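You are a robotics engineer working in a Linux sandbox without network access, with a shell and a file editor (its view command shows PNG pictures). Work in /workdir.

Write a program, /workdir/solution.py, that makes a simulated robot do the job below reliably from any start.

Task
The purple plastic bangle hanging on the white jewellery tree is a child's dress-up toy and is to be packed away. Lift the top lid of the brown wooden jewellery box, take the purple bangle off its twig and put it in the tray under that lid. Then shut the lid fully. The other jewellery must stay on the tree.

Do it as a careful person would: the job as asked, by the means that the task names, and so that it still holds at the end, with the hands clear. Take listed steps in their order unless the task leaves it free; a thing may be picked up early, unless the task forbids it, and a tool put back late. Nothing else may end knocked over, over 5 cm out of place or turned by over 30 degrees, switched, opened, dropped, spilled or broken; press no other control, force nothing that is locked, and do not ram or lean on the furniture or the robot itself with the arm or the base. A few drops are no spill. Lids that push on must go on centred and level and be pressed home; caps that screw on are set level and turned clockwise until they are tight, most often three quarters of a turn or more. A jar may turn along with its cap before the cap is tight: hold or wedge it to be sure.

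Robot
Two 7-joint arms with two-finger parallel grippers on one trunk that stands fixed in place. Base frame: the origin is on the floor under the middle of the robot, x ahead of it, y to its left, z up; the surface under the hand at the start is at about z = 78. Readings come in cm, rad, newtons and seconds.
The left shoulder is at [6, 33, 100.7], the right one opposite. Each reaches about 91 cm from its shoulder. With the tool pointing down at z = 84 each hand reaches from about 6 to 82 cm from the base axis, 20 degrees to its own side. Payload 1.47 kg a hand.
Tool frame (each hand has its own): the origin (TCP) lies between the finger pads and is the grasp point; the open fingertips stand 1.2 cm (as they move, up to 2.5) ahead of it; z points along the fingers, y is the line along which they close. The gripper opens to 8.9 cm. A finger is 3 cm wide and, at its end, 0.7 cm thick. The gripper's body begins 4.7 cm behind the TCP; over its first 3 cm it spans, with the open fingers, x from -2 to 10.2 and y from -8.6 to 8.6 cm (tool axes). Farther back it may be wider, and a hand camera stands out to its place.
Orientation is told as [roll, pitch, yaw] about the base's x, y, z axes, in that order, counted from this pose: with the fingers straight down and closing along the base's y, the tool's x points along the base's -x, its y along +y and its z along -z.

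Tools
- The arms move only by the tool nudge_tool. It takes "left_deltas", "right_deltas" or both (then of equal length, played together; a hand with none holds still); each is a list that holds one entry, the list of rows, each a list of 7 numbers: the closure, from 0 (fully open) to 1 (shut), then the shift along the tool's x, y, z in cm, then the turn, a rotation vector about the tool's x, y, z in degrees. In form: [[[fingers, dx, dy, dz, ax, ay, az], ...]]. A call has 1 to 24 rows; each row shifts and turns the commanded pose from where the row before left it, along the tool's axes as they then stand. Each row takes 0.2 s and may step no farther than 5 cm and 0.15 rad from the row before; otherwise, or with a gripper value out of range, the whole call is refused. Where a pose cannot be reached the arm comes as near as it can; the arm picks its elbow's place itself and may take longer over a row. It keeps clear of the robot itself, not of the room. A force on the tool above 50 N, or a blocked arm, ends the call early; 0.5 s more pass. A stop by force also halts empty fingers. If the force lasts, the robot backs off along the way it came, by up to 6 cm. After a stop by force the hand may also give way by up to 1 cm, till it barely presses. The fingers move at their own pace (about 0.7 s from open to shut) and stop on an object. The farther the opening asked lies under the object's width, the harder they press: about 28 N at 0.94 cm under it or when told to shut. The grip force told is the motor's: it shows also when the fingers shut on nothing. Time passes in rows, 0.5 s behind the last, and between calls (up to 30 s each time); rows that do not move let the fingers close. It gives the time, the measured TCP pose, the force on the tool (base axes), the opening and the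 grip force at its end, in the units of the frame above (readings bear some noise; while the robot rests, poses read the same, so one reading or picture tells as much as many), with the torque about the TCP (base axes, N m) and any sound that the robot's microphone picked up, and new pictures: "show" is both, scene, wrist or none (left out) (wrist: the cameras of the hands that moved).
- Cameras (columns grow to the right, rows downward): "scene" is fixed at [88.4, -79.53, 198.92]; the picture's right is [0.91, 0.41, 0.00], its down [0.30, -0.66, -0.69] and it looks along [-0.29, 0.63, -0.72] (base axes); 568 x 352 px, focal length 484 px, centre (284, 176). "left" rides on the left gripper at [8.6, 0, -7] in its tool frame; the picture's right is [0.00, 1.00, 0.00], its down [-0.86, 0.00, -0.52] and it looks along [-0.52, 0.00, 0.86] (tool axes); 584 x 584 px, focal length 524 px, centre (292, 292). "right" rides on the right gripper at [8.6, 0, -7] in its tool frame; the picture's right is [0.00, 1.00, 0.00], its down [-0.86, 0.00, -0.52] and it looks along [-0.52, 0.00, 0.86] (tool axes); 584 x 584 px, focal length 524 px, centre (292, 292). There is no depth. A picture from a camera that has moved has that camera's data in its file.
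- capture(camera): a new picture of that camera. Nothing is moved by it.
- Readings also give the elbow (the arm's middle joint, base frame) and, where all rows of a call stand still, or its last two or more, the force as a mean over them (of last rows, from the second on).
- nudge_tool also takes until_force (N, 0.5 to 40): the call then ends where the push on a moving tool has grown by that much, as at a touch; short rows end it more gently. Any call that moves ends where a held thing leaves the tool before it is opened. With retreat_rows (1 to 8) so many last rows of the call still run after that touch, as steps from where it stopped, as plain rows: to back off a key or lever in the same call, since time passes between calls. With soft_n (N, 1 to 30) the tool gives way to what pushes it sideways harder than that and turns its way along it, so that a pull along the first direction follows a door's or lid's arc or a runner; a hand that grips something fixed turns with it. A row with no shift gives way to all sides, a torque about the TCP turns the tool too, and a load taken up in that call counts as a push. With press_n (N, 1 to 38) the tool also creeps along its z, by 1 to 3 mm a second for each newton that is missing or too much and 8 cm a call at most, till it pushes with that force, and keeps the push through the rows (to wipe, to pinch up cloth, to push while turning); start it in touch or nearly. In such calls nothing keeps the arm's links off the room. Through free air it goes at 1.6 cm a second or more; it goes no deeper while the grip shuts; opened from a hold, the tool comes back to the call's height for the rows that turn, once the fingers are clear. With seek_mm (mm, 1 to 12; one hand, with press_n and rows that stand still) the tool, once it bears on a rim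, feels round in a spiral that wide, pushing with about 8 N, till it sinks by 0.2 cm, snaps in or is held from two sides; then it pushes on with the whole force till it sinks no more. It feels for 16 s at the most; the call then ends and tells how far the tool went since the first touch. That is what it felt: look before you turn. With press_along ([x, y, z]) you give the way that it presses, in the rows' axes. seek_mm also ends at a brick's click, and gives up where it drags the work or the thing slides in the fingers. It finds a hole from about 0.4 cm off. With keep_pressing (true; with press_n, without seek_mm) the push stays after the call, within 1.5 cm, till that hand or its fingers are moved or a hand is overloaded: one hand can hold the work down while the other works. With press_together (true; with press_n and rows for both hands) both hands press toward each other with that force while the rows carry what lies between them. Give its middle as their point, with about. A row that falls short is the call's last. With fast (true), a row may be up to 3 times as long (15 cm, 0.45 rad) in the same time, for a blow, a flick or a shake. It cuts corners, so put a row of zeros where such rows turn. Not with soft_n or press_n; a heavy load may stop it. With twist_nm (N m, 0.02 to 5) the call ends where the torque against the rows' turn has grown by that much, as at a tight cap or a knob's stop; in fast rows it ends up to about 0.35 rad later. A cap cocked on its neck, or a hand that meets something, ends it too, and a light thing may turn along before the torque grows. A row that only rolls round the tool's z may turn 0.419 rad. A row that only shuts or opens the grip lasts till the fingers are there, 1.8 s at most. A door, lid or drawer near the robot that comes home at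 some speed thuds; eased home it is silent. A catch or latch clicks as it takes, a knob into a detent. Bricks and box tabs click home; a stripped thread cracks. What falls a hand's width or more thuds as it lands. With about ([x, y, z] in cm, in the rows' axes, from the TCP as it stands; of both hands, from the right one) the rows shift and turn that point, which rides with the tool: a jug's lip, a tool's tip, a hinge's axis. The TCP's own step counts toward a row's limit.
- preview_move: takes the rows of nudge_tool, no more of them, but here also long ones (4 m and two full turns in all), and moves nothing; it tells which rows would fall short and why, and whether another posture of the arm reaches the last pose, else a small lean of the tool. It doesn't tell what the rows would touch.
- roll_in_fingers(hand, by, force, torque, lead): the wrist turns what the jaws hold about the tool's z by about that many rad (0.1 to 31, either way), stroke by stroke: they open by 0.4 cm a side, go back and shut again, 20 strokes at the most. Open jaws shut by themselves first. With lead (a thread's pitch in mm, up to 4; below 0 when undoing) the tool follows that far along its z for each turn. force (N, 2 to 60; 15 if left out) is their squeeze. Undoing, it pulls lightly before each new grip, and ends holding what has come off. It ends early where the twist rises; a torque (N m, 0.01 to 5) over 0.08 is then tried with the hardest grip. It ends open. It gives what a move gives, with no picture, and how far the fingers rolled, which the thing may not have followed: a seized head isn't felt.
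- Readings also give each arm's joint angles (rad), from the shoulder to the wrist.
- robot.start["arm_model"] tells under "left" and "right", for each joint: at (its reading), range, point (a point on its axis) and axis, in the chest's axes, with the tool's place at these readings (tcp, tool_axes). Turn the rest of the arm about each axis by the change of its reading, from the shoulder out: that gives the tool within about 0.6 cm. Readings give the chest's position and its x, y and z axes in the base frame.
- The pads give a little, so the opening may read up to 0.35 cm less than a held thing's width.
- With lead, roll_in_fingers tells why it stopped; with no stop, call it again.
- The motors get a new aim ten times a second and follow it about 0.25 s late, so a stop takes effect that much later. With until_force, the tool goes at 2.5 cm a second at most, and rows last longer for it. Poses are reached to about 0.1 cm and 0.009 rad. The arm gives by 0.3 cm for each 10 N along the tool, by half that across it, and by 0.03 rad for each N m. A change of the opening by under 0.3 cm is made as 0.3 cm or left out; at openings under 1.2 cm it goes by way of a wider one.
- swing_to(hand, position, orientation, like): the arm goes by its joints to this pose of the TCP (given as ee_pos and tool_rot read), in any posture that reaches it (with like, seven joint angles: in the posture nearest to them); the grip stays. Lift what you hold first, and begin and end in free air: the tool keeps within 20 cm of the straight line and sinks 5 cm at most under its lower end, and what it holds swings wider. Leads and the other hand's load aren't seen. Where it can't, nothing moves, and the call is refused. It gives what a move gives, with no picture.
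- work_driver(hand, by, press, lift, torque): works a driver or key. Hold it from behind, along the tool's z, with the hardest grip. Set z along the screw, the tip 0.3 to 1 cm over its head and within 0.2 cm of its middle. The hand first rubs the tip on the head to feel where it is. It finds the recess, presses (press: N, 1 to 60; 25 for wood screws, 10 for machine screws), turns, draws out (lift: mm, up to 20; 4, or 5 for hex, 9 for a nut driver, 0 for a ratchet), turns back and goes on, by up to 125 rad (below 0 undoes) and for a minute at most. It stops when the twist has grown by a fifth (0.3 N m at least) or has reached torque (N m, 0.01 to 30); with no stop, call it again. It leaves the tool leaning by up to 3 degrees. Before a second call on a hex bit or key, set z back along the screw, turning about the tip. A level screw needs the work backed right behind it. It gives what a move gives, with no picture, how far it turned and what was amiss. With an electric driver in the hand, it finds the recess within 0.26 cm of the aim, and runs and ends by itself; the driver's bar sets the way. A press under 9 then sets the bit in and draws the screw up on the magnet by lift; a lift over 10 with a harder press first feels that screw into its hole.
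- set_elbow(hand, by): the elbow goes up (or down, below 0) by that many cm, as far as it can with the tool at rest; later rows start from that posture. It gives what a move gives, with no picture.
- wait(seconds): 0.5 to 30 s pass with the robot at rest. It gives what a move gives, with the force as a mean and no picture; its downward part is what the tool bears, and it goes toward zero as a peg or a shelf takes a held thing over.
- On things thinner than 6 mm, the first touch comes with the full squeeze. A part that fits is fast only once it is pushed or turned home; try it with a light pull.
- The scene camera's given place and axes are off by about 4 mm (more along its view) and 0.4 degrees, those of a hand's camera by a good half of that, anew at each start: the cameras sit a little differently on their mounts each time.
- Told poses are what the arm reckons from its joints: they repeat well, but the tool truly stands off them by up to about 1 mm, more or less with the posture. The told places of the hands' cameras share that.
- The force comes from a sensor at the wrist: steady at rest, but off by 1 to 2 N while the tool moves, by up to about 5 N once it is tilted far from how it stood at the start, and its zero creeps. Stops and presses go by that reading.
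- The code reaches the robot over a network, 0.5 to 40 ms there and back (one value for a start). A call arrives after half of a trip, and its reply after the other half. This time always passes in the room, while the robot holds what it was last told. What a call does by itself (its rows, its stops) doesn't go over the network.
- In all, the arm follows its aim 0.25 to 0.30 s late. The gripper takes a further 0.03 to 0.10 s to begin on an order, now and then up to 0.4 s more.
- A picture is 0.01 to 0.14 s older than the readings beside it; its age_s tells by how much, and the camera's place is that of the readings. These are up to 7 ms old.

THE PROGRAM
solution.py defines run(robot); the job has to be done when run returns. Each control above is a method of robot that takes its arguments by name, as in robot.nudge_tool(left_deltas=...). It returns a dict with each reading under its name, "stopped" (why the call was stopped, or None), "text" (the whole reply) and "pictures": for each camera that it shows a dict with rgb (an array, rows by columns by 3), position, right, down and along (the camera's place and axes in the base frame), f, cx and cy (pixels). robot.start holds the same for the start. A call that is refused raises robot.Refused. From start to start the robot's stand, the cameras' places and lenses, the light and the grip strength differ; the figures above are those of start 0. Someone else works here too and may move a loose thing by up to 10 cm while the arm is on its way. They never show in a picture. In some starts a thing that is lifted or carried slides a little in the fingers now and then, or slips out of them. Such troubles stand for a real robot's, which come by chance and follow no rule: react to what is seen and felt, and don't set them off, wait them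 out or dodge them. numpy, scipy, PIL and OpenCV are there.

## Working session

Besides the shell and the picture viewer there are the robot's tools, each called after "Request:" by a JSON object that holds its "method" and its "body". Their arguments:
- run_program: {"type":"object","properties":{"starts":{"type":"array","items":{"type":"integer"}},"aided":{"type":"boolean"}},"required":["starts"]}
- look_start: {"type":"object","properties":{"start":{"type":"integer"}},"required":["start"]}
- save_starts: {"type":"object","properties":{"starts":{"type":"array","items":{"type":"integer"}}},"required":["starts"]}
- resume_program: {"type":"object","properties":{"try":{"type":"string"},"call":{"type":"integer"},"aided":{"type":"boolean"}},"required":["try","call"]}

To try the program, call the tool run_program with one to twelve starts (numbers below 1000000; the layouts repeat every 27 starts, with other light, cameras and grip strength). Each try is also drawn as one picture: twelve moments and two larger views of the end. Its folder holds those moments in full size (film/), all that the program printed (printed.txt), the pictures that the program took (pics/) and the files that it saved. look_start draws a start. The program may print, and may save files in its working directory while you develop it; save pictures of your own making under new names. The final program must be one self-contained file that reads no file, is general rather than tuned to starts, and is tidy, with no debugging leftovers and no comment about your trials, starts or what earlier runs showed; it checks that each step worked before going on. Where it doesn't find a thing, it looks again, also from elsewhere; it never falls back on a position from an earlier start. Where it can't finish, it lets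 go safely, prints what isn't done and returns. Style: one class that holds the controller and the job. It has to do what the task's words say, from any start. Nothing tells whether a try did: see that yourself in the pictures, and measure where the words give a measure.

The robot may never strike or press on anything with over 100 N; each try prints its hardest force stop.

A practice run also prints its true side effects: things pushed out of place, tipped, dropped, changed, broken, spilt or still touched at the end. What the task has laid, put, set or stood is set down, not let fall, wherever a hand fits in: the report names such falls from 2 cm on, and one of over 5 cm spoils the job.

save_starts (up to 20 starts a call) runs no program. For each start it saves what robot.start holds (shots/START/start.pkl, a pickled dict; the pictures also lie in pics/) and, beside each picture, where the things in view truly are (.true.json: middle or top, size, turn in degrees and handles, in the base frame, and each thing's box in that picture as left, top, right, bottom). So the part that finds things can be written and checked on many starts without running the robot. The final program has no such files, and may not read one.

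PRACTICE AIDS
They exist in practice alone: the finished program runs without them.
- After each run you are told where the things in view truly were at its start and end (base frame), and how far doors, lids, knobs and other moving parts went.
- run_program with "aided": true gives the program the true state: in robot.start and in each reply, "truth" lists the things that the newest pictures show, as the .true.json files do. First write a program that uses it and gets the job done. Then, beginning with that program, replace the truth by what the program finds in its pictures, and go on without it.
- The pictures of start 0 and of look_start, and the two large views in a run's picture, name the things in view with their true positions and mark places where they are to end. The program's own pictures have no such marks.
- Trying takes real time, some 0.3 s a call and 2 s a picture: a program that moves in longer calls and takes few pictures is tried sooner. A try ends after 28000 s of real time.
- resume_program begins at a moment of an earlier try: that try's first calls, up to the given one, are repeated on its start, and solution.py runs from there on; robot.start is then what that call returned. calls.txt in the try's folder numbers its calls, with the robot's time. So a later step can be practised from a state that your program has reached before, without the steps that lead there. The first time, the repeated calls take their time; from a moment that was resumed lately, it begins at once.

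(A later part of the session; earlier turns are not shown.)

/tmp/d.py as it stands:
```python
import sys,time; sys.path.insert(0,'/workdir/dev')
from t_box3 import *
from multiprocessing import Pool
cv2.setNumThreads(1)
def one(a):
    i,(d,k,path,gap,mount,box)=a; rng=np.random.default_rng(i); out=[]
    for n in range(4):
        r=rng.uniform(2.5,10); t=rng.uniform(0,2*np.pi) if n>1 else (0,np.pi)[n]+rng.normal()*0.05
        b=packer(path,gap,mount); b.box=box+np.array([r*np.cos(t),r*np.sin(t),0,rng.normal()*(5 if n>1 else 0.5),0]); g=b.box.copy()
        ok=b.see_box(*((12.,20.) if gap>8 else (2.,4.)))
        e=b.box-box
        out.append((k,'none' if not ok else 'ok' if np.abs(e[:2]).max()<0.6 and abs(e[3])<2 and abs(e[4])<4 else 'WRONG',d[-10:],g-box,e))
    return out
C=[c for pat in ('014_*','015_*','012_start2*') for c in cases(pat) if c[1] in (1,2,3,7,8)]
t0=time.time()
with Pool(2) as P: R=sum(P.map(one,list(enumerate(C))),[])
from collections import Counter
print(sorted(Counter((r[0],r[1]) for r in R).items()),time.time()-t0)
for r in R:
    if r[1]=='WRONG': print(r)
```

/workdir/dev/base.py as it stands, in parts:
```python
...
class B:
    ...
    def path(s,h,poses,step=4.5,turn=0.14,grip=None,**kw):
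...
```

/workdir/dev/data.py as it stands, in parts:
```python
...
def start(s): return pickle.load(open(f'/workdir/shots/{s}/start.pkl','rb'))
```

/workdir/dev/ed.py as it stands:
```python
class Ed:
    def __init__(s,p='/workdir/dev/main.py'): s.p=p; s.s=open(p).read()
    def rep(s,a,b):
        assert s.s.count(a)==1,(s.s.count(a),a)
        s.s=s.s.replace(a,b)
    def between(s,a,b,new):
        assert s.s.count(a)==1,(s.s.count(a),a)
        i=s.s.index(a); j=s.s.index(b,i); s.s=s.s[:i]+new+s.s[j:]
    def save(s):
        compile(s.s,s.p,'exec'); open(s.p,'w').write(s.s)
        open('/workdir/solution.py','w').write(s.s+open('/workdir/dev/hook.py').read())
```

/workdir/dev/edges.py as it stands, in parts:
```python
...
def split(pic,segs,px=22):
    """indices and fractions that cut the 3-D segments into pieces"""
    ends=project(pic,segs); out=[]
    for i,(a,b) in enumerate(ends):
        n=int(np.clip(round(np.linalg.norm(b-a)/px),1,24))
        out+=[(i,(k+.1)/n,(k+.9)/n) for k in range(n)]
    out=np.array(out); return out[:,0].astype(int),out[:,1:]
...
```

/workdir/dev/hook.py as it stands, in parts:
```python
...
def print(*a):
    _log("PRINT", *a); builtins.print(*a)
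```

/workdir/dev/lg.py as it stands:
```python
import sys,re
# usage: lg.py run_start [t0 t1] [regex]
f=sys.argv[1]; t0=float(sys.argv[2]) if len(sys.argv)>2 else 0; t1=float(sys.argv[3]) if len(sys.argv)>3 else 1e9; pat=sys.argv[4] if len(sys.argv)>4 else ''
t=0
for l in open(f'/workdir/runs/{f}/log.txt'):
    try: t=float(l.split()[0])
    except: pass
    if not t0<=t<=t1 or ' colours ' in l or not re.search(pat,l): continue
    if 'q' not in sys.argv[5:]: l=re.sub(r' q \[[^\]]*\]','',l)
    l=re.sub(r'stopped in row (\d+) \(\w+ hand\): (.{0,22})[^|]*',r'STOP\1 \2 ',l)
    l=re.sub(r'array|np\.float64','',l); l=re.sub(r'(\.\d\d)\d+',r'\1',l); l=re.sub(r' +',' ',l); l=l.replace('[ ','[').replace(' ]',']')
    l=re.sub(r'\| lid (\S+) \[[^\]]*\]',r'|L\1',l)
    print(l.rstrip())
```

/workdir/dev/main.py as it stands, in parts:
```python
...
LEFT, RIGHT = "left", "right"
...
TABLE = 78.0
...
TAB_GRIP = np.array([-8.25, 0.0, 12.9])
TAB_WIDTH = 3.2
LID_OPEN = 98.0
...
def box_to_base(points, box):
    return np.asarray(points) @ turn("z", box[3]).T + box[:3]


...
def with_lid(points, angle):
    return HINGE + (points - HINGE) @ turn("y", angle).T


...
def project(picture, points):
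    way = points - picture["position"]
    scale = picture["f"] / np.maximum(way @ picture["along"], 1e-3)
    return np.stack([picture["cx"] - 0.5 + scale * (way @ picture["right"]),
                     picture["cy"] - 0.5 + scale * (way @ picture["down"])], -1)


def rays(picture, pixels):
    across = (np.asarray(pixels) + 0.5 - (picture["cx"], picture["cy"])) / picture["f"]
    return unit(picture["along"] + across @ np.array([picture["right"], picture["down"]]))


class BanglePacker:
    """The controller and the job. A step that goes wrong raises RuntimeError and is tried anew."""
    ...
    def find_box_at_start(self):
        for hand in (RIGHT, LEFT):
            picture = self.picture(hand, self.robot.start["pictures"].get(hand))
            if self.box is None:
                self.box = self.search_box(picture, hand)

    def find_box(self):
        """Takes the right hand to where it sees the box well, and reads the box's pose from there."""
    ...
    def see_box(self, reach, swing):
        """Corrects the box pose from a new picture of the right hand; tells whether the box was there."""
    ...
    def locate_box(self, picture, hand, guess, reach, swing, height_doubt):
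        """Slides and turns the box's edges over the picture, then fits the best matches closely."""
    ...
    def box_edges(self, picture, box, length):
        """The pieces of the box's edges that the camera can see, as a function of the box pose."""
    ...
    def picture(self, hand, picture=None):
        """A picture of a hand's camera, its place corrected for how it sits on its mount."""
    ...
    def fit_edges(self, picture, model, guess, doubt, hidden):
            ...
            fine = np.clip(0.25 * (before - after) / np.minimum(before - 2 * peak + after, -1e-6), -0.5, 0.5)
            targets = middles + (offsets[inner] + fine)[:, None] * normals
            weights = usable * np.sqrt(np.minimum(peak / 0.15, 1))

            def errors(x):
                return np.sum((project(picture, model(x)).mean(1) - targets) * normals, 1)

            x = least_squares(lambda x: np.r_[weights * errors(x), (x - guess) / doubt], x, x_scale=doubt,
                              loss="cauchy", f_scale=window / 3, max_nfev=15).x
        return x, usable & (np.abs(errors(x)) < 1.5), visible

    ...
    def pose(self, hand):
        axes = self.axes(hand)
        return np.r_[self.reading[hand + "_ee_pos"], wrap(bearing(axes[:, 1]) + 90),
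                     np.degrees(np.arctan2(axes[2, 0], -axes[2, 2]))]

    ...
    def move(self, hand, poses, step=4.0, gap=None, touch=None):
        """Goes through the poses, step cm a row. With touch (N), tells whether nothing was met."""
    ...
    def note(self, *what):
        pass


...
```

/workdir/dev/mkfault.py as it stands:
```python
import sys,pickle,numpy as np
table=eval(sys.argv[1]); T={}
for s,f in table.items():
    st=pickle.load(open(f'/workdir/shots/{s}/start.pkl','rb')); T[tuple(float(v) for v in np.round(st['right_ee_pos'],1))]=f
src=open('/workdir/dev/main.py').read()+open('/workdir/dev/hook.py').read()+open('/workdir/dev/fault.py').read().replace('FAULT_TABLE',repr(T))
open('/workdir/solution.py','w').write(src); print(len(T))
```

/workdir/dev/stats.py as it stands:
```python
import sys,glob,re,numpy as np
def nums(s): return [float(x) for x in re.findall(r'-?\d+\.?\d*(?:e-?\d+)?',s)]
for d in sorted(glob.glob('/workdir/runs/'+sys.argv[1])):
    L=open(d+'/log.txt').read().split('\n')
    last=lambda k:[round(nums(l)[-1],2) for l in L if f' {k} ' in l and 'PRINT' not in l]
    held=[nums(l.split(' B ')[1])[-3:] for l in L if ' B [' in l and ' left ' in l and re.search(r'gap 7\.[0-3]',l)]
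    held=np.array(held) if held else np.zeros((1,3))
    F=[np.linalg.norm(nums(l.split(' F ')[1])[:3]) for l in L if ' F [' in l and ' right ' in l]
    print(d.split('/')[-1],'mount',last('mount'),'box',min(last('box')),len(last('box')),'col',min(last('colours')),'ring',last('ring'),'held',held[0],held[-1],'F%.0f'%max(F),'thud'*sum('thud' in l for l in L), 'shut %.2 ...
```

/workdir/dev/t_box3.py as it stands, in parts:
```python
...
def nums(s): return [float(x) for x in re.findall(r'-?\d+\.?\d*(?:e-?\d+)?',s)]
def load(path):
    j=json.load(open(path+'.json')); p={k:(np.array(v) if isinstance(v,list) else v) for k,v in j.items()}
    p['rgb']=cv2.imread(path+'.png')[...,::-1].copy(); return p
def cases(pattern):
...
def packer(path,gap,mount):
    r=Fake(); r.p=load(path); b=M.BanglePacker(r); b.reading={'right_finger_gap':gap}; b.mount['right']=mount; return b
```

```bash
cd /workdir/dev; python3 - <<'E'
from ed import Ed
e=Ed()
e.rep('''            tab_seen = (found & on_tab).sum() >= 2 or (box[4] > 45 and (visible & on_tab).sum() < 4)
''','''            tab_seen = self.tab_stands_out(picture, box) or (box[4] > 45 and (visible & on_tab).sum() < 4)
''')
e.rep('''    def colours_agree(self, picture, box, hidden):''','''    def tab_stands_out(self, picture, box):
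        """Whether the tab's face differs in colour from what lies on each side of it."""
        face = np.array(list(itertools.product(np.linspace(-8.9, -7.9, 3), np.linspace(-1.1, 1.1, 5), [TAB_GRIP[2]])))
        patches = with_lid(np.array([face + (0, side * TAB_WIDTH, 0) for side in (0, -1, 1)]), box[4])
        pixels = np.float32(project(picture, box_to_base(patches, box)))
        tones = cv2.remap(self.tones(picture), pixels, None, cv2.INTER_LINEAR, borderMode=cv2.BORDER_REPLICATE).mean(1)
        self.note("tab", np.linalg.norm(tones[1:] - tones[0], axis=1).min())
        return np.linalg.norm(tones[1:] - tones[0], axis=1).min() > (0.15 if box[4] > 45 else 0.3)

    def colours_agree(self, picture, box, hidden):''')
e.save()
E
cd ..; python3 - <<'E'
s=open('/tmp/d.py').read()
s=s.replace("        e=b.box-box\n","        if ok and np.linalg.norm((b.box-g)[:2])>0.8: ok=b.see_box(*((12.,20.) if gap>8 else (2.,4.)))\n        e=b.box-box\n")
open('/workdir/dev/t_displace.py','w').write(s)
E
OMP_NUM_THREADS=1 OPENBLAS_NUM_THREADS=1 python3 dev/t_displace.py; cat > /tmp/e.py <<'E'
import sys; sys.path.insert(0,'/workdir/dev')
from t_box3 import *
# contrast of the tab in the dragged-box runs, at the logged fits
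for d in sorted(glob.glob('/workdir/runs/01[345]_*')):
    L=open(d+'/log.txt').read().split('\n')
    if 'drag' not in L[0]+L[1]+L[2]: continue
    mount=np.array(nums([l for l in L if ' mount ' in l][0].split('mount')[1])[:3])
    B=[nums(l.split(' box ')[1])[:6] for l in L if ' box ' in l and 'PRINT' not in l and 'None' not in l]
    B=[np.array(b[:5]) for b in B if b[5]>0.7]
    out=[]
    for f in sorted(glob.glob(d+'/pics/*_right.png'))[1:14]:
        b=packer(f[:-4],8.88,mount); p=b.picture('right'); v=[]
        b.note=lambda k,x: v.append(x)
        for box in B: b.tab_stands_out(p,box)
        out.append(max(v))
    print(d[-10:],np.array(out))
E
python3 /tmp/e.py
```

```text
[((1, 'WRONG'), 2), ((1, 'ok'), 34), ((2, 'WRONG'), 3), ((2, 'none'), 30), ((2, 'ok'), 3), ((3, 'ok'), 36), ((7, 'none'), 34), ((7, 'ok'), 2), ((8, 'WRONG'), 2), ((8, 'none'), 30), ((8, 'ok'), 4)] 69.92696022987366
(1, 'WRONG', '015_start8', array([-5.26, -0.  ,  0.  ,  0.46,  0.  ]), array([-6.2 ,  0.  ,  0.01,  0.43,  1.88]))
(2, 'WRONG', '015_start8', array([-7.83, -0.52,  0.  , -0.21,  0.  ]), array([-5.95,  0.02,  0.  , -0.05,  0.04]))
(8, 'WRONG', '015_start8', array([-4.49, -0.01,  0.  , -0.11,  0.  ]), array([-5.93,  0.09, -0.  ,  0.01,  0.06]))
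(2, 'WRONG', '12_start27', array([-6.04, -0.23,  0.  ,  0.13,  0.  ]), array([-7.36,  0.57,  0.05,  0.27, -2.25]))
(8, 'WRONG', '12_start27', array([-7.38, -0.24,  0.  , -0.1 ,  0.  ]), array([-7.07,  0.25,  0.01, -1.24, -2.54]))
(1, 'WRONG', '12_start28', array([-9.58, -0.69,  0.  ,  0.  ,  0.  ]), array([-7.66, -0.25,  0.  ,  2.67,  3.38]))
(2, 'WRONG', '12_start28', array([-5.52, -0.31,  0.  ,  0.07,  0.  ]), array([-7.45,  0.57,  0.11,  0.33, -2.31]))
013_start1 [1.23 1.17 0.66 0.51 1.08 0.38 0.4  0.4  0.4  0.62 0.94]
013_start2 [1.56 1.24 0.7  0.73 1.11 0.6  1.16 0.48 1.15 0.53 1.15 0.68 1.15]
013_start3 [1.07 1.1  1.09 0.81 0.96 0.89 1.14 0.45 0.42 0.4  0.41 0.4  0.82]
013_start6 [0.79 1.16 1.26 1.35 1.23 0.48 0.47 0.97 0.94 0.93 0.67 1.2 ]
014_start2 [1.29 1.43 0.63 0.56 1.24 0.38 0.4  0.37 0.37 0.38 0.6  1.23]
014_start5 [1.28 1.13 0.5  1.49 1.35 0.69 0.74 0.75 0.74 0.72 0.3  1.34]
015_start2 [1.53 1.39 0.48 1.23 1.48 1.67 1.49 1.61 1.59 1.59 0.48 1.42]
015_start4 [0.88 1.19 0.14 0.18 0.07 0.18 0.21 0.11 0.18 0.21 0.11 0.19 0.21]
```

```bash
cd /workdir/dev; python3 - <<'E'
from ed import Ed
e=Ed()
e.between('''    def see_box(self, reach, swing):''','''    def locate_box(''','''    def see_box(self):
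        """Corrects the box pose from a new picture of the right hand; tells whether the box was there."""
        picture = self.picture(RIGHT)
        likely, unlikely = sorted((0.0, LID_OPEN), key=lambda end: abs(end - self.box[4]))
        for searches in ([(self.box[4], 2.0, 4.0), (likely, 12.0, 20.0)], [(unlikely, 12.0, 20.0)]):
            if self.adopt_box([fit for lid, reach, swing in searches for fit in self.box_fits(
                    picture, RIGHT, np.r_[self.box[:4], lid], reach, swing, 0.02)]):
                return True
        return False

    def search_box(self, picture, hand):
        """Looks for the box anywhere in the picture; tells whether it was there."""
        ray = rays(picture, (picture["cx"], 0.8 * picture["cy"]))
        middle = picture["position"] + ray * (TABLE + 13 - picture["position"][2]) / ray[2]
        return any(self.adopt_box(self.box_fits(picture, hand, np.r_[middle[:2], TABLE, 0.0, lid], 22.0, 40.0, 0.5))
                   for lid in (0.0, LID_OPEN))

    def adopt_box(self, fits):
        share, box = max(fits, key=lambda fit: fit[0], default=(0.0, None))
        self.note("box", box, share)
        if share > 0.62:
            self.box = box
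        return share > 0.62

''')
e.rep('''    def locate_box(self, picture, hand, guess, reach, swing, height_doubt):
        """Slides and turns the box's edges over the picture, then fits the best matches closely."""
''','''    def box_fits(self, picture, hand, guess, reach, swing, height_doubt):
        """Slides and turns the box's edges over the picture, then fits the best matches closely.

        Yields the share of the edges found and the box pose, for each fit whose colours are right.
        """
''')
e.rep('''        if len(on_tab) < 10:
            return None
''','''        if len(on_tab) < 10:
            return
''')
e.rep('''        best, best_share = None, 0.0
''','')
e.between('''            share = found.sum() / max(visible.sum(), 1)
''','''    def tab_stands_out''','''            tab_seen = self.tab_stands_out(picture, box) or (box[4] > 45 and (visible & on_tab).sum() < 4)
            if found.sum() >= 25 and tab_seen and self.colours_agree(picture, box, hidden):
                yield found.sum() / visible.sum(), box

''')
e.between('''    def find_box_at_start(self):''','''    def find_box(self):''','''    def find_box_at_start(self):
        for hand in (RIGHT, LEFT):
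            picture = self.picture(hand, self.robot.start["pictures"].get(hand))
            if self.box is None:
                self.search_box(picture, hand)

''')
e.rep('''            box = self.search_box(self.picture(RIGHT), RIGHT)
            if box is not None:
                self.box = box
                return
''','''            if self.search_box(self.picture(RIGHT), RIGHT):
                return
''')
e.rep('if not self.see_box(reach=12.0, swing=20.0):','if not self.see_box():')
e.rep('if not self.see_box(reach=2.0, swing=4.0):','if not self.see_box():')
e.save()
E
cd ..; sed -i 's/see_box(\*((12.,20.) if gap>8 else (2.,4.)))/see_box()/g' dev/t_displace.py
cat > /tmp/c2.py <<'E'
import sys; sys.path.insert(0,'/workdir/dev')
from t_box3 import *
import itertools
def diff(b,p,box):
    g=np.array(list(itertools.product(np.linspace(-8.9,-7.9,3),np.linspace(-1.1,1.1,5),[12.87])))
    t=b.tones(p); out=[]
    for dy in (0,-3.2,3.2):
        px=np.float32(M.project(p,M.box_to_base(M.with_lid(g+(0,dy,0),box[4]),box)))[None]
        out.append(cv2.remap(t,px,None,cv2.INTER_LINEAR,borderMode=cv2.BORDER_REPLICATE)[0].mean(0))
    d=out[0]-np.array(out[1:]); return [d[:,1].min(), (d[:,1]-d[:,2]).min(), (2*d[:,1]-d[:,2]).min(), (1.5*d[:,1]-d[:,2]).min()]
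R={}
for pat in ('010_*','012_*','014_*','015_*'):
  for d,k,path,gap,mount,box in cases(pat):
    if k in (4,5): continue
    b=packer(path,gap,mount); p=b.picture('right')
    R.setdefault((k,pat>'013'),[]).append(diff(b,p,box))
for k,v in sorted(R.items()):
    v=np.array(v); print(k,len(v),'min',v.min(0),'med',np.median(v,0))
E
python3 /tmp/c2.py; OMP_NUM_THREADS=1 OPENBLAS_NUM_THREADS=1 python3 dev/t_displace.py
```

```text
(0, False) 21 min [0.55 0.09 0.64 0.36] med [0.63 0.19 0.84 0.53]
(0, True) 6 min [0.61 0.07 0.69 0.38] med [0.76 0.17 0.93 0.55]
(1, False) 21 min [0.48 0.1  0.84 0.56] med [0.67 0.35 1.03 0.67]
(1, True) 6 min [0.67 0.25 1.01 0.67] med [0.8  0.31 1.11 0.71]
(2, False) 21 min [ 0.71 -0.02  0.72  0.37] med [0.77 0.04 0.82 0.43]
(2, True) 6 min [0.8  0.16 0.97 0.57] med [0.82 0.17 1.04 0.62]
(3, False) 21 min [-0.05  0.35  0.3   0.33] med [0.08 0.4  0.48 0.45]
(3, True) 6 min [-0.01  0.36  0.39  0.38] med [0.05 0.4  0.44 0.42]
(6, False) 21 min [-0.06  0.36  0.33  0.35] med [0.07 0.4  0.48 0.44]
(6, True) 6 min [-0.    0.35  0.4   0.39] med [0.06 0.41 0.42 0.41]
(7, False) 21 min [-0.44  0.23 -0.02  0.2 ] med [-0.16  0.29  0.21  0.29]
(7, True) 6 min [0.12 0.29 0.48 0.42] med [0.22 0.34 0.59 0.48]
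(8, False) 21 min [ 0.7  -0.    0.72  0.37] med [0.75 0.05 0.81 0.43]
(8, True) 6 min [0.78 0.12 0.94 0.55] med [0.8  0.15 1.02 0.59]
[((1, 'ok'), 36), ((2, 'ok'), 36), ((3, 'ok'), 36), ((7, 'ok'), 36), ((8, 'ok'), 36)] 172.04979419708252
```

```bash
cd /workdir/dev; python3 - <<'E'
from ed import Ed
e=Ed()
e.between('''    def tab_stands_out(self, picture, box):''','''    def colours_agree(''','''    def tab_stands_out(self, picture, box):
        """Whether the brass tab's face is brighter and yellower than what lies on each side of it."""
        face = np.array(list(itertools.product(np.linspace(-8.9, -7.9, 3), np.linspace(-1.1, 1.1, 5), [TAB_GRIP[2]])))
        patches = with_lid(np.array([face + (0, side * TAB_WIDTH, 0) for side in (0, -1, 1)]), box[4])
        pixels = np.float32(project(picture, box_to_base(patches, box)))
        tones = cv2.remap(self.tones(picture), pixels, None, cv2.INTER_LINEAR, borderMode=cv2.BORDER_REPLICATE)
        tab, *sides = tones.mean(1) @ (0.0, 1.5, -1.0)
        self.note("tab", tab - max(sides))
        return tab - max(sides) > 0.15

''')
e.save()
E
cd ..; cat > /tmp/f.py <<'E'
import sys,time; sys.path.insert(0,'/workdir/dev')
from t_box3 import *
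from multiprocessing import Pool
cv2.setNumThreads(1)
def one(a):
    i,(d,k,path,gap,mount,box)=a; rng=np.random.default_rng(i); out=[]
    for r in (0.3,rng.uniform(2.5,10)):
        t=rng.uniform(0,2*np.pi) if i%2 else rng.integers(2)*np.pi
        b=packer(path,gap,mount); b.box=box+np.array([r*np.cos(t),r*np.sin(t),0,rng.normal()*r/2,0]); g=b.box.copy()
        t0=time.process_time(); ok=b.see_box(); t0=time.process_time()-t0
        e=b.box-box
        out.append((k,r<1,'none' if not ok else 'ok' if np.abs(e[:2]).max()<0.4 and abs(e[3])<1.5 and abs(e[4])<2 else 'WRONG',d[-10:],g-box,e,t0))
    return out
def st(s):
    S=pickle.load(open(f'/workdir/shots/{s}/start.pkl','rb'))
    class R: start=S
    b=M.BanglePacker(R); log=[]; b.note=lambda *a: log.append(a); b.find_box_at_start()
    T=[(44,-9),(49,-14),(44,-14)][s%3]
    return s,None if b.box is None else (b.box-np.r_[T,78,0,0]),[round(float(a[2]),2) for a in log if a[0]=='box']
C=[c for pat in ('014_*','015_*','012_*','010_*') for c in cases(pat) if c[1] in (1,2,3,7,8)]
with Pool(2) as P:
    S=P.map(st,range(40)); R=sum(P.map(one,list(enumerate(C))),[])
E=np.array([s[1] for s in S if s[1] is not None]); print(len(E),np.abs(E).max(0),[s for s in S if len(s[2])>1],min(s[2][-1] for s in S))
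from collections import Counter
print(sorted(Counter((r[0],r[1],r[2]) for r in R).items()),np.mean([r[-1] for r in R]),max(r[-1] for r in R))
for r in R:
    if r[2]!='ok': print(r)
E
cp /tmp/f.py dev/t_all_box.py; OMP_NUM_THREADS=1 OPENBLAS_NUM_THREADS=1 python3 dev/t_all_box.py
```

```text
40 [5.06 4.99 0.31 0.51 0.01] [] 0.79
[((1, False, 'ok'), 27), ((1, True, 'ok'), 27), ((2, False, 'ok'), 27), ((2, True, 'WRONG'), 1), ((2, True, 'ok'), 26), ((3, False, 'ok'), 27), ((3, True, 'ok'), 27), ((7, False, 'none'), 1), ((7, False, 'ok'), 26), ((7, True, 'none'), 1), ((7, True, 'ok'), 26), ((8, False, 'ok'), 27), ((8, True, 'ok'), 27)] 1.04399914472963 3.6987552989999983
(2, True, 'WRONG', '014_start0', array([ 0.29, -0.09,  0.  ,  0.05,  0.  ]), array([ 0.15,  0.01,  0.46, -0.01, -3.3 ]), 1.1016947670000015)
(7, True, 'none', '10_start18', array([-0.3,  0. ,  0. ,  0.3,  0. ]), array([-0.3,  0. ,  0. ,  0.3,  0. ]), 1.3723420679999947)
(7, False, 'none', '10_start18', array([-8.92,  0.  ,  0.  , -5.29,  0.  ]), array([-8.92,  0.  ,  0.  , -5.29,  0.  ]), 1.154567974999992)
```

```bash
cd /workdir; cat > /tmp/g.py <<'E'
import sys,time; sys.path.insert(0,'/workdir/dev')
from t_box3 import *
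for d,k,path,gap,mount,box in cases('010_start18'):
    if k==7:
        b=packer(path,gap,mount); b.box=box.copy(); b.note=lambda *a: print(*a); b.see_box(); print(path,box)
        p=b.picture('right'); im=p['rgb'][...,::-1].copy(); e,_=b.box_edges(p,box,22)
        for a,c in M.project(p,e(box)): cv2.line(im,tuple(np.int32(a).tolist()),tuple(np.int32(c).tolist()),(0,255,0),1)
        new=[c for c in cases('015_start1') if c[1]==7][0]
        cv2.imwrite('/tmp/v.png',np.hstack([im,cv2.imread(new[2]+'.png')]))
E
python3 /tmp/g.py
```

```text
tab 0.13918399810791016
tab 0.14144587516784668
tab 0.09043121337890625
tab 0.14075016975402832
tab 0.13913726806640625
tab 0.13190627098083496
box None 0.0
tab -0.29848945140838623
tab 0.015664100646972656
tab -0.12479591369628906
box None 0.0
/workdir/runs/010_start18/pics/062_right [43.88 -9.06 77.89  0.26 97.99]
```

View /tmp/v.png

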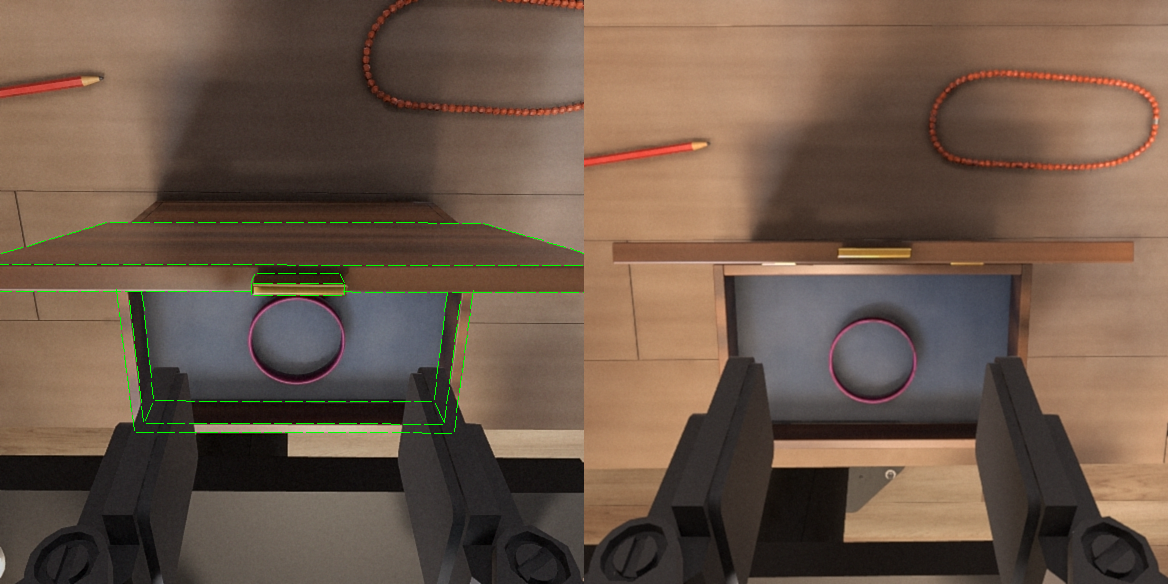

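```bash
cd /workdir/dev; python3 - <<'E'
from ed import Ed
e=Ed()
e.rep('''            tab_seen = self.tab_stands_out(picture, box) or (box[4] > 45 and (visible & on_tab).sum() < 4)
''','''            tab_seen = box[4] > 45 or self.tab_stands_out(picture, box)
''')
e.rep('''                              loss="cauchy", f_scale=window / 3, max_nfev=15).x''','''                              bounds=(guess - 3 * doubt, guess + 3 * doubt),
                              loss="cauchy", f_scale=window / 3, max_nfev=15).x''')
e.save()
s=open('t_all_box.py').read()
s=s.replace("for r in (0.3,rng.uniform(2.5,10)):","for r in (0.3,0.31,rng.uniform(2.5,10)):").replace("g=b.box.copy()","b.box[4]=(98-98*(box[4]>45)) if r==0.31 else box[4]; g=b.box.copy()").replace("out.append((k,r<1,","out.append((k,{0.3:'near',0.31:'flip'}.get(r,'far'),")
s=s.replace("T=[(44,-9),(49,-14),(44,-14)][s%3]","T=min([(44,-9),(49,-14),(44,-14)],key=lambda t:np.linalg.norm(b.box[:2]-t))")
open('t_all_box.py','w').write(s)
E
cd ..; OMP_NUM_THREADS=1 OPENBLAS_NUM_THREADS=1 timeout 570 python3 dev/t_all_box.py
```

```text
40 [0.27 0.4  0.31 0.51 0.01] [] 0.79
[((1, 'far', 'ok'), 27), ((1, 'flip', 'ok'), 27), ((1, 'near', 'ok'), 27), ((2, 'far', 'ok'), 27), ((2, 'flip', 'ok'), 27), ((2, 'near', 'ok'), 27), ((3, 'far', 'ok'), 27), ((3, 'flip', 'ok'), 27), ((3, 'near', 'ok'), 27), ((7, 'far', 'ok'), 27), ((7, 'flip', 'ok'), 27), ((7, 'near', 'ok'), 27), ((8, 'far', 'ok'), 27), ((8, 'flip', 'ok'), 27), ((8, 'near', 'ok'), 27)] 1.4194607757209872 4.51628746199998
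```

```bash
cd /workdir; python3 dev/mkfault.py "{4:('drag',10.0,0.0,0.0), 1:('drag',6.0,-8.0,-5.0), 0:('drag',3.0,10.0,8.0), 5:('drag',-10.0,0.0,0.0), 6:('tab',(3,9)), 7:('blind',), 3:('stale',-6.0,0.0)}"
```

```text
7
```

Request:
{"method": "run_program", "body": {"starts": [4,1,0,5,6,7,3], "aided": true}}

```text
start 4: the program ran to its end; ended at 133 s after 71 calls; force stops 0; side effects: jewellery box was pushed out of place; picture: runs/016_start4/film.png
truly, at the start (base frame, cm): jewellery box lid middle [49.0, -14.0, 90.9], turned to -0.0 degrees (shut 0.0, open 98.0); purple bangle middle [87.4, 11.7, 109.0], turned -113.0 degrees; top tray of the jewellery box top [49.0, -14.0, 87.4], turned -90.0 degrees; upper drawer of the jewellery box middle [47.0, -14.0, 84.1], slid to 0.0 (shut 0.0, open 10.0)
truly, at the end (base frame, cm): jewellery box lid middle [68.1, -14.1, 98.0], turned to 98.0 degrees (shut 0.0, open 98.0); purple bangle middle [58.1, -10.2, 88.0], turned 89.0 degrees; top tray of the jewellery box top [58.9, -14.1, 87.4], turned -90.0 degrees; dotted bracelet middle [87.2, -16.2, 111.5], its own corners [[87.7, -14.3, 113.7], [87.9, -14.0, 112.2], [89.0, -14.7, 112.2], [88.8, -15.0, 113.7]], 32% lying open; short chain middle [86.0, -15.6, 108.2]; bracelet clasp middle [88.3, -14.5, 113.0], turned -125.0 degrees; heart pendant chain middle [85.3, -15.6, 102.5]; leather cord middle [96.1, -17.0, 112.3]; jewellery box middle [58.9, -14.1, 84.2], turned -90.0 degrees; twig offcut middle [61.5, 24.4, 78.2], turned -82.0 degrees; square pendant chain middle [91.0, -3.9, 108.8]; twig offcut middle [65.9, 33.6, 78.2], turned -60.0 degrees; heart pendant middle [85.3, -15.6, 87.8], turned -90.0 degrees; round bead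 necklace middle [68.8, -29.9, 78.3]; seed-bead necklace middle [93.0, -0.5, 111.7]; pencil middle [65.0, 10.0, 78.4], turned -82.0 degrees
truly, parts that move: jewellery box lid turns from 0 (shut) to 98 (open) degrees: -0 at the start, -0 to 98 on the way, 98 at the end; upper drawer of the jewellery box slides from 0 (shut) to 100 (open) mm: 0 at the start, 0 to 0 on the way, 0 at the end; lower drawer of the jewellery box slides from 0 (shut) to 100 (open) mm: 0 at the start, 0 to 0 on the way, 0 at the end
Trying to shut the lid: the right hand does not reach [ 66. -14. 120.]
Trying to shut the lid: the right hand does not reach [ 66. -14. 120.]
Trying to shut the lid: the right hand does not reach [ 66. -14. 120.]
Trying to shut the lid: the right hand does not reach [ 66. -14. 120.]
Trying to shut the lid: the right hand does not reach [ 66. -14. 120.]
Not done: shut the lid.

start 1: the program ran to its end; ended at 138 s after 71 calls; force stops 0; side effects: jewellery box was pushed out of place; picture: runs/016_start1/film.png
truly, at the start (base frame, cm): jewellery box lid middle [49.0, -14.0, 90.9], turned to -0.0 degrees (shut 0.0, open 98.0); purple bangle middle [87.4, 11.7, 109.0], turned -113.0 degrees; top tray of the jewellery box top [49.0, -14.0, 87.4], turned -90.0 degrees
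truly, at the end (base frame, cm): jewellery box lid middle [54.8, -20.7, 90.9], turned to -0.0 degrees (shut 0.0, open 98.0); purple bangle middle [54.4, -16.5, 88.0], turned 87.0 degrees; top tray of the jewellery box top [54.9, -20.7, 87.4], turned -93.0 degrees; upper drawer of the jewellery box middle [52.9, -20.6, 84.1], slid to 0.0 (shut 0.0, open 10.0); jewellery box middle [54.9, -20.7, 84.2], turned -93.0 degrees; lower drawer of the jewellery box middle [52.9, -20.6, 79.9], slid to 0.0 (shut 0.0, open 10.0); twig offcut middle [61.5, 24.4, 78.2], turned -82.0 degrees; pencil middle [65.0, 10.0, 78.4], turned -82.0 degrees; twig offcut middle [70.8, 27.4, 78.4], turned -140.0 degrees; round bead necklace middle [68.0, -29.9, 78.3]
truly, parts that move: jewellery box lid turns from 0 (shut) to 98 (open) degrees: -0 at the start, -0 to 98 on the way, -0 at the end; upper drawer of the jewellery box slides from 0 (shut) to 100 (open) mm: 0 at the start, 0 to 0 on the way, 0 at the end; lower drawer of the jewellery box slides from 0 (shut) to 100 (open) mm: 0 at the start, 0 to 0 on the way, 0 at the end
Trying to put the bangle in the tray: the left hand does not reach [ 54. -17.  98.]
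Done: the bangle lies in the tray and the lid is shut.

start 0: the program ran to its end; ended at 137 s after 73 calls; force stops 0; side effects: jewellery box was pushed out of place; picture: runs/016_start0/film.png
truly, at the start (base frame, cm): jewellery box lid middle [44.0, -9.0, 90.9], turned to -0.0 degrees (shut 0.0, open 98.0); purple bangle middle [82.4, 16.7, 109.0], turned -113.0 degrees; top tray of the jewellery box top [44.0, -9.0, 87.4], turned -90.0 degrees; upper drawer of the jewellery box middle [42.0, -9.0, 84.1], slid to 0.0 (shut 0.0, open 10.0); jewellery box middle [44.0, -9.0, 84.2], turned -90.0 degrees; lower drawer of the jewellery box middle [42.0, -9.0, 79.9], slid to 0.0 (shut 0.0, open 10.0)
truly, at the end (base frame, cm): jewellery box lid middle [46.8, 0.6, 90.9], turned to -0.0 degrees (shut 0.0, open 98.0); purple bangle middle [46.0, 0.6, 88.0], turned 95.0 degrees; top tray of the jewellery box top [46.9, 0.6, 87.4], turned -85.0 degrees; upper drawer of the jewellery box middle [44.9, 0.4, 84.1], slid to 0.0 (shut 0.0, open 10.0); jewellery box middle [46.9, 0.6, 84.2], turned -85.0 degrees; lower drawer of the jewellery box middle [44.9, 0.4, 79.9], slid to 0.0 (shut 0.0, open 10.0); twig offcut middle [56.5, 29.4, 78.2], turned -82.0 degrees; pencil middle [60.0, 15.0, 78.4], turned -82.0 degrees; twig offcut middle [60.9, 38.6, 78.2], turned -60.0 degrees; twig offcut middle [65.8, 32.4, 78.4], turned -140.0 degrees
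truly, parts that move: jewellery box lid turns from 0 (shut) to 98 (open) degrees: -0 at the start, -0 to 98 on the way, -0 at the end; upper drawer of the jewellery box slides from 0 (shut) to 100 (open) mm: 0 at the start, 0 to 0 on the way, 0 at the end; lower drawer of the jewellery box slides from 0 (shut) to 100 (open) mm: 0 at the start, 0 to 0 on the way, 0 at the end
Done: the bangle lies in the tray and the lid is shut.

start 5: the program ran to its end; ended at 136 s after 72 calls; force stops 0; side effects: jewellery box was pushed out of place; picture: runs/016_start5/film.png
truly, at the start (base frame, cm): jewellery box lid middle [44.0, -14.0, 90.9], turned to -0.0 degrees (shut 0.0, open 98.0); purple bangle middle [82.4, 11.7, 109.0], turned -113.0 degrees; top tray of the jewellery box top [44.0, -14.0, 87.4], turned -90.0 degrees; upper drawer of the jewellery box middle [42.0, -14.0, 84.1], slid to 0.0 (shut 0.0, open 10.0); jewellery box middle [44.0, -14.0, 84.2], turned -90.0 degrees
truly, at the end (base frame, cm): jewellery box lid middle [33.9, -14.1, 90.9], turned to -0.0 degrees (shut 0.0, open 98.0); purple bangle middle [33.0, -14.1, 88.0], turned 89.0 degrees; top tray of the jewellery box top [33.9, -14.1, 87.4], turned -91.0 degrees; upper drawer of the jewellery box middle [32.0, -14.1, 84.1], slid to 0.0 (shut 0.0, open 10.0); jewellery box middle [33.9, -14.1, 84.2], turned -91.0 degrees; lower drawer of the jewellery box middle [32.0, -14.1, 79.9], slid to 0.0 (shut 0.0, open 10.0); twig offcut middle [56.5, 24.4, 78.2], turned -82.0 degrees; twig offcut middle [60.9, 33.6, 78.2], turned -60.0 degrees; twig offcut middle [65.8, 27.4, 78.4], turned -140.0 degrees; pencil middle [60.0, 10.0, 78.4], turned -82.0 degrees
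truly, parts that move: jewellery box lid turns from 0 (shut) to 98 (open) degrees: -0 at the start, -0 to 98 on the way, -0 at the end; upper drawer of the jewellery box slides from 0 (shut) to 100 (open) mm: 0 at the start, 0 to 0 on the way, 0 at the end; lower drawer of the jewellery box slides from 0 (shut) to 100 (open) mm: 0 at the start, 0 to 0 on the way, 0 at the end
Done: the bangle lies in the tray and the lid is shut.

start 6: the program ran to its end; ended at 123 s after 69 calls; force stops 0; side effects: none; picture: runs/016_start6/film.png
truly, at the start (base frame, cm): jewellery box lid middle [44.0, -9.0, 90.9], turned to -0.0 degrees (shut 0.0, open 98.0); purple bangle middle [82.4, 16.7, 109.0], turned -113.0 degrees; top tray of the jewellery box top [44.0, -9.0, 87.4], turned -90.0 degrees
truly, at the end (base frame, cm): jewellery box lid middle [44.0, -9.0, 90.9], turned to -0.0 degrees (shut 0.0, open 98.0); purple bangle middle [43.1, -8.8, 88.0], turned 90.0 degrees; top tray of the jewellery box top [44.0, -9.0, 87.4], turned -90.0 degrees; upper drawer of the jewellery box middle [42.1, -9.0, 84.1], slid to 0.0 (shut 0.0, open 10.0); jewellery box middle [44.0, -9.0, 84.2], turned -90.0 degrees; twig offcut middle [56.5, 29.4, 78.2], turned -82.0 degrees; pencil middle [60.0, 15.0, 78.4], turned -82.0 degrees; twig offcut middle [60.9, 38.6, 78.2], turned -60.0 degrees; twig offcut middle [65.8, 32.4, 78.4], turned -140.0 degrees
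truly, parts that move: jewellery box lid turns from 0 (shut) to 98 (open) degrees: -0 at the start, -0 to 98 on the way, -0 at the end; upper drawer of the jewellery box slides from 0 (shut) to 100 (open) mm: 0 at the start, 0 to 0 on the way, 0 at the end; lower drawer of the jewellery box slides from 0 (shut) to 100 (open) mm: 0 at the start, 0 to 0 on the way, 0 at the end
Trying to open the lid: the tab is not in the fingers
Trying to shut the lid: the tab is not in the fingers
Done: the bangle lies in the tray and the lid is shut.

start 7: the program ran to its end; ended at 145 s after 81 calls; force stops 0; side effects: none; picture: runs/016_start7/film.png
truly, at the start (base frame, cm): jewellery box lid middle [49.0, -14.0, 90.9], turned to -0.0 degrees (shut 0.0, open 98.0); purple bangle middle [87.4, 11.7, 109.0], turned -113.0 degrees; top tray of the jewellery box top [49.0, -14.0, 87.4], turned -90.0 degrees
truly, at the end (base frame, cm): jewellery box lid middle [48.8, -13.9, 90.9], turned to -0.0 degrees (shut 0.0, open 98.0); purple bangle middle [48.3, -13.9, 88.0], turned 89.0 degrees; top tray of the jewellery box top [48.8, -13.9, 87.4], turned -90.0 degrees; upper drawer of the jewellery box middle [46.9, -13.8, 84.1], slid to 0.0 (shut 0.0, open 10.0); jewellery box middle [48.8, -13.9, 84.2], turned -90.0 degrees; lower drawer of the jewellery box middle [46.9, -13.8, 79.9], slid to 0.0 (shut 0.0, open 10.0); twig offcut middle [61.5, 24.4, 78.2], turned -82.0 degrees; twig offcut middle [65.9, 33.6, 78.2], turned -60.0 degrees; pencil middle [65.0, 10.0, 78.4], turned -82.0 degrees; twig offcut middle [70.8, 27.4, 78.4], turned -140.0 degrees
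truly, parts that move: jewellery box lid turns from 0 (shut) to 98 (open) degrees: -0 at the start, -0 to 98 on the way, -0 at the end; upper drawer of the jewellery box slides from 0 (shut) to 100 (open) mm: 0 at the start, 0 to 0 on the way, 0 at the end; lower drawer of the jewellery box slides from 0 (shut) to 100 (open) mm: 0 at the start, 0 to 0 on the way, 0 at the end
Trying to put the bangle in the tray: the purple bangle is not to be seen
Done: the bangle lies in the tray and the lid is shut.

start 3: the program ran to its end; ended at 123 s after 64 calls; force stops 0; side effects: none; picture: runs/016_start3/film.png
truly, at the start (base frame, cm): jewellery box lid middle [44.0, -9.0, 90.9], turned to -0.0 degrees (shut 0.0, open 98.0); purple bangle middle [82.4, 16.7, 109.0], turned -113.0 degrees; top tray of the jewellery box top [44.0, -9.0, 87.4], turned -90.0 degrees; upper drawer of the jewellery box middle [42.0, -9.0, 84.1], slid to 0.0 (shut 0.0, open 10.0); jewellery box middle [44.0, -9.0, 84.2], turned -90.0 degrees
truly, at the end (base frame, cm): jewellery box lid middle [43.9, -9.1, 90.9], turned to -0.0 degrees (shut 0.0, open 98.0); purple bangle middle [43.1, -9.1, 88.0], turned 90.0 degrees; top tray of the jewellery box top [44.0, -9.1, 87.4], turned -90.0 degrees; upper drawer of the jewellery box middle [42.0, -9.1, 84.1], slid to 0.0 (shut 0.0, open 10.0); jewellery box middle [44.0, -9.1, 84.2], turned -90.0 degrees; lower drawer of the jewellery box middle [42.0, -9.1, 79.9], slid to 0.0 (shut 0.0, open 10.0); twig offcut middle [56.5, 29.4, 78.2], turned -82.0 degrees; pencil middle [60.0, 15.0, 78.4], turned -82.0 degrees; twig offcut middle [60.9, 38.6, 78.2], turned -60.0 degrees; twig offcut middle [65.8, 32.4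, 78.4], turned -140.0 degrees
truly, parts that move: jewellery box lid turns from 0 (shut) to 98 (open) degrees: -0 at the start, -0 to 98 on the way, -0 at the end; upper drawer of the jewellery box slides from 0 (shut) to 100 (open) mm: 0 at the start, 0 to 0 on the way, 0 at the end; lower drawer of the jewellery box slides from 0 (shut) to 100 (open) mm: 0 at the start, 0 to 0 on the way, 0 at the end
Done: the bangle lies in the tray and the lid is shut.
```

```bash
cd /workdir; python3 dev/lg.py 016_start4 40 112 'right' q | cut -c1-190 | sed 's/ B \[.*//' | head -14;  python3 dev/lg.py 016_start1 80 105 'left' q | cut -c1-190 | sed 's/ B \[.*//' | head; python3 dev/stats.py '016_*' ; grep -h ' tab ' runs/016_start[367]/log.txt | awk '{printf "%.2f ", $3}'
```

```text
41.3 grip right 2.2 gap 3.18 F [0.6, -1.2, -0.7] |L-0.0
45.6 move right [51.45 -14.12 100.63 -0.45 26.79] err [-0.01 -0.04 0.05 0.04 -0.09] F [-0.1, 1.5, -1.8] gap 3.18 q [-0.19 -0.27 0.62 2.32 -0.06 0.62 0.49] |L32.7
49.9 move right [58.44 -14.18 106.52 -0.45 18.59] err [0.01 0.01 0.01 0.11 -0.08] F [-0.9, 1.4, -0.3] gap 3.18 q [-0.22 0.04 0.62 1.82 -0.17 1. 0.47] |L65.1
54.1 move right [67.44 -14.25 107.92 -0.45 10.38] err [0.01 0.05 -0.06 -0.01 -0.07] F [-0.6, 2.4, -1.2] gap 3.18 q [-0.04 0.53 0.56 1.12 -0.36 1.4 0.47] |L97.6
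55.3 grip right 5.0 gap 4.96 F [0.3, -0.4, -0.2] |L98.0
56.8 move right [66.35 -14.26 114.27 -0.46 10.31] err [-0.09 -0.04 0.09 -0. 0.11] F [0.2, -0.5, -0.4] gap 4.96 q [0.04 0.56 0.55 0.86 -0.37 1.62 0.45] |L98.0
60.8 move right [54.95 -35.53 119.81 -105.45 -28.] err [-0.04 -0.02 -0.14 -0.12 -0.19] F [0.0, -0.5, 0.0] gap 8.88 q [-0.64 0.07 0.36 1.39 0.47 1.68 1.62] |L98.0
88.3 move right [55.06 -35.34 119.87 -105.58 -28.] err [-0.04 0.07 -0.02 0.12 -0.19] F [0.5, -1.0, 0.0] gap 8.88 q [-0.63 0.07 0.36 1.38 0.47 1.68 1.62] |L98.0
105.7 move right [55.05 -35.39 119.93 -105.59 -28.] err [-0.08 -0.01 0.04 0.02 -0.19] F [0.5, -0.7, -0.6] gap 8.88 q [-0.63 0.07 0.36 1.38 0.47 1.68 1.62] |L98.0
107.5 move right [55.02 -35.44 119.97 -105.64 -28.] err [0.02 -0.02 -0.01 0.18 -0.19] F [0.5, -0.8, -0.1] gap 8.88 q [-0.63 0.08 0.36 1.37 0.47 1.68 1.62] |L98.0
110.4 move right [66.26 -14.16 119.73 -0.62 20.01] err [-6.48 -12.39 -0.05 -61.05 -27.51] F [0.5, 0.0, 0.5] gap 4.96 q [-0.07 0.65 0.45 0.44 -0.17 2.13 1.29] |L98.0
PRINT Trying to shut the lid: the right hand does not reach [66. -14. 120.]
80.1 move left [73.67 17.46 110.08 -23.13 90.] err [-0.04 0.02 -0.17 0.01 0.38] F [-4.5, -3.4, -0.2] gap 7.13 q [0.29 0.22 -0.11 1.91 2.74 0.6 -2.78] |L98.0
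85.2 move left [54.27 4.02 98.88 -140. 0.] err [-0.03 -0.07 0.23 0.22 0.23] F [-0.2, -0.3, 0.1] gap 7.13 q [0.56 0.3 -0.02 1.58 0.01 1.25 -1.9] |L98.0
89.1 move left [54.35 -16.96 98.09 -182.96 0.] err [-0.15 1.07 -0.12 1.87 0.11] F [0.1, 0.0, -0.2] gap 7.13 q [0.78 1.06 0.08 0.38 -0.07 1.7 -2.35] |L98.0
90.1 move left [54.35 -16.96 94.59 -182.96 0.] err [-0.02 -0.06 0.1 0.27 -0.4] F [-0.5, -0.1, 0.1] gap 7.13 q [0.79 0.99 0.04 0.6 -0.04 1.54 -2.38] |L98.0
92.7 move left [54.35 -16.96 90.29 -182.96 0.] err [0.05 0.07 -0.02 -0.25 0.17] F [-0.5, -0.4, 0.2] gap 7.13 q [0.78 0.96 0.05 0.79 -0.04 1.4 -2.38] |L98.0
95.2 move left [54.35 -16.96 88.19 -182.96 0.] err [0.03 0.08 1.08 -0.25 0.] F [0.0, -0.2, 0.8] gap 7.13 q [0.77 0.94 0.06 0.85 -0.04 1.35 -2.38] STOP10 the force on the tool |L98.0
96.4 grip left 8.43 gap 8.48 F [-0.1, -0.2, 0.3] |L98.0
97.6 move left [54.35 -16.96 91.59 -182.96 0.] err [-0. -0.02 -0.05 0.27 -0.11] F [-0.2, 0.2, -0.3] gap 8.48 q [0.78 0.96 0.06 0.75 -0.05 1.44 -2.37] |L98.0
98.8 move left [54.35 -16.96 98.09 -182.96 0.] err [-0.06 0.09 -2.2 0.27 -0.] F [-0.1, -0.1, -0.1] gap 8.48 q [0.79 1.1 0.07 0.36 -0.05 1.68 -2.38] |L98.0
PRINT Trying to put the bangle in the tray: the left hand does not reach [54. -17. 98.]
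016_start0 mount [0.91, 0.84] box 0.83 12 col 0.94 ring [0.84, 1.0, 0.99, 0.65, 1.0] held [-0.05 -0.06  0.87] [-0.02  0.06  0.56] F5  shut 0.05
016_start1 mount [0.88, 0.88] box 0.81 11 col 0.94 ring [0.88, 1.0, 0.99, 0.79, 1.0] held [-0.1  -0.02  0.98] [-0.12 -0.01  1.07] F6  shut 0.12
016_start3 mount [0.84, 0.88] box 0.79 11 col 0.42 ring [0.9, 1.0, 0.97, 0.86, 1.0] held [-0.02 -0.07  1.  ] [0.03 0.   1.1 ] F5  shut -0.06
016_start4 mount [0.88, 0.97] box 0.75 14 col 0.97 ring [0.83, 1.0, 0.98, 0.82, 0.99] held [0.05 0.02 0.93] [ 0.04 -0.05  0.95] F5  shut 97.89
016_start5 mount [0.94, 0.84] box 0.73 12 col 0.94 ring [0.88, 1.0, 0.98, 0.83, 1.0] held [ 0.29 -0.    0.95] [ 0.17 -0.06  0.96] F6  shut 0.25
016_start6 mount [0.84, 0.88] box 0.0 13 col 0.0 ring [0.95, 1.0, 0.99, 0.8, 0.99] held [0.05 0.01 1.  ] [ 0.   -0.03  0.91] F5 thudthud shut -0.10
016_start7 mount [0.91, 0.91] box 0.82 9 col 0.93 ring [0.86, 0.0, 0.71, 0.88, 0.0, 0.0, 0.0, 0.39, 0.0, 0.0, 0.86, 1.0, 0.99, 0.86, 1.0] held [-0.09 -0.06  0.97] [-0.    0.01  1.01] F4  shut -0.06
0.41 0.41 0.40 0.64 0.64 0.64 0.64 0.64 0.64 0.36 0.36 0.36 0.36 0.36 0.36 0.34 0.34 0.34 0.34 0.34 0.34 0.52 0.51 0.51 0.60 0.59 0.60 0.60 0.60 0.59 0.62 0.62 0.62 0.62 0.62 0.63 0.00 0.64 0.64 0.64 0.60 0.60 0.60 0.60 0.60 0.59 0.00 0.61 0.61 0.60 0.39 0.39 0.39 0.71 0.71 0.71 0.71 0.71 0.71 0.58 0.58 0.58 0.58 0.58 0.58 0.57 0.57 0.57 0.57 0.57 0.46 
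```

```bash
cd /workdir/dev; python3 - <<'E'
from ed import Ed
e=Ed()
e.rep('''        self.move(RIGHT, [view], gap=TAB_WIDTH + 1.8)
''','''        self.move(RIGHT, [np.r_[self.pose(RIGHT)[:3], view[3:]], view], gap=TAB_WIDTH + 1.8)
''')
e.save()
E
cd ..; grep -h fault runs/011_*/log.txt | head; python3 dev/mkfault.py "{4:('drag',10.0,0.0,0.0), 1:('drop',(14.0,1.0),'twig'), 2:('drop',(-2.0,25.0,21.0,-140.0,0.0),'box'), 3:('drop',(-1.0,9.0,21.0,-180.0,0.0),'box'), 5:('giveup',)}"
```

```text
0 fault (np.float64(28.2), np.float64(-15.1), np.float64(129.0)) ('drop', (7, 2, 0, 0, 0), 'twig')
0 fault (np.float64(33.1), np.float64(-21.0), np.float64(124.6)) ('drop', (14, 1, 0, 0, 0), 'twig')
0 fault (np.float64(25.8), np.float64(-19.0), np.float64(132.7)) None
0 fault (np.float64(35.3), np.float64(-17.1), np.float64(125.0)) ('drop', (62, 14, 104, -90, 45), 'abs')
0 fault (np.float64(31.5), np.float64(-23.3), np.float64(124.6)) ('drop', (48, 11, 99, -140, 0), 'abs')
0 fault (np.float64(32.6), np.float64(-21.5), np.float64(125.1)) ('drop', (0, 12, 21, -170, 0), 'box')
5
```

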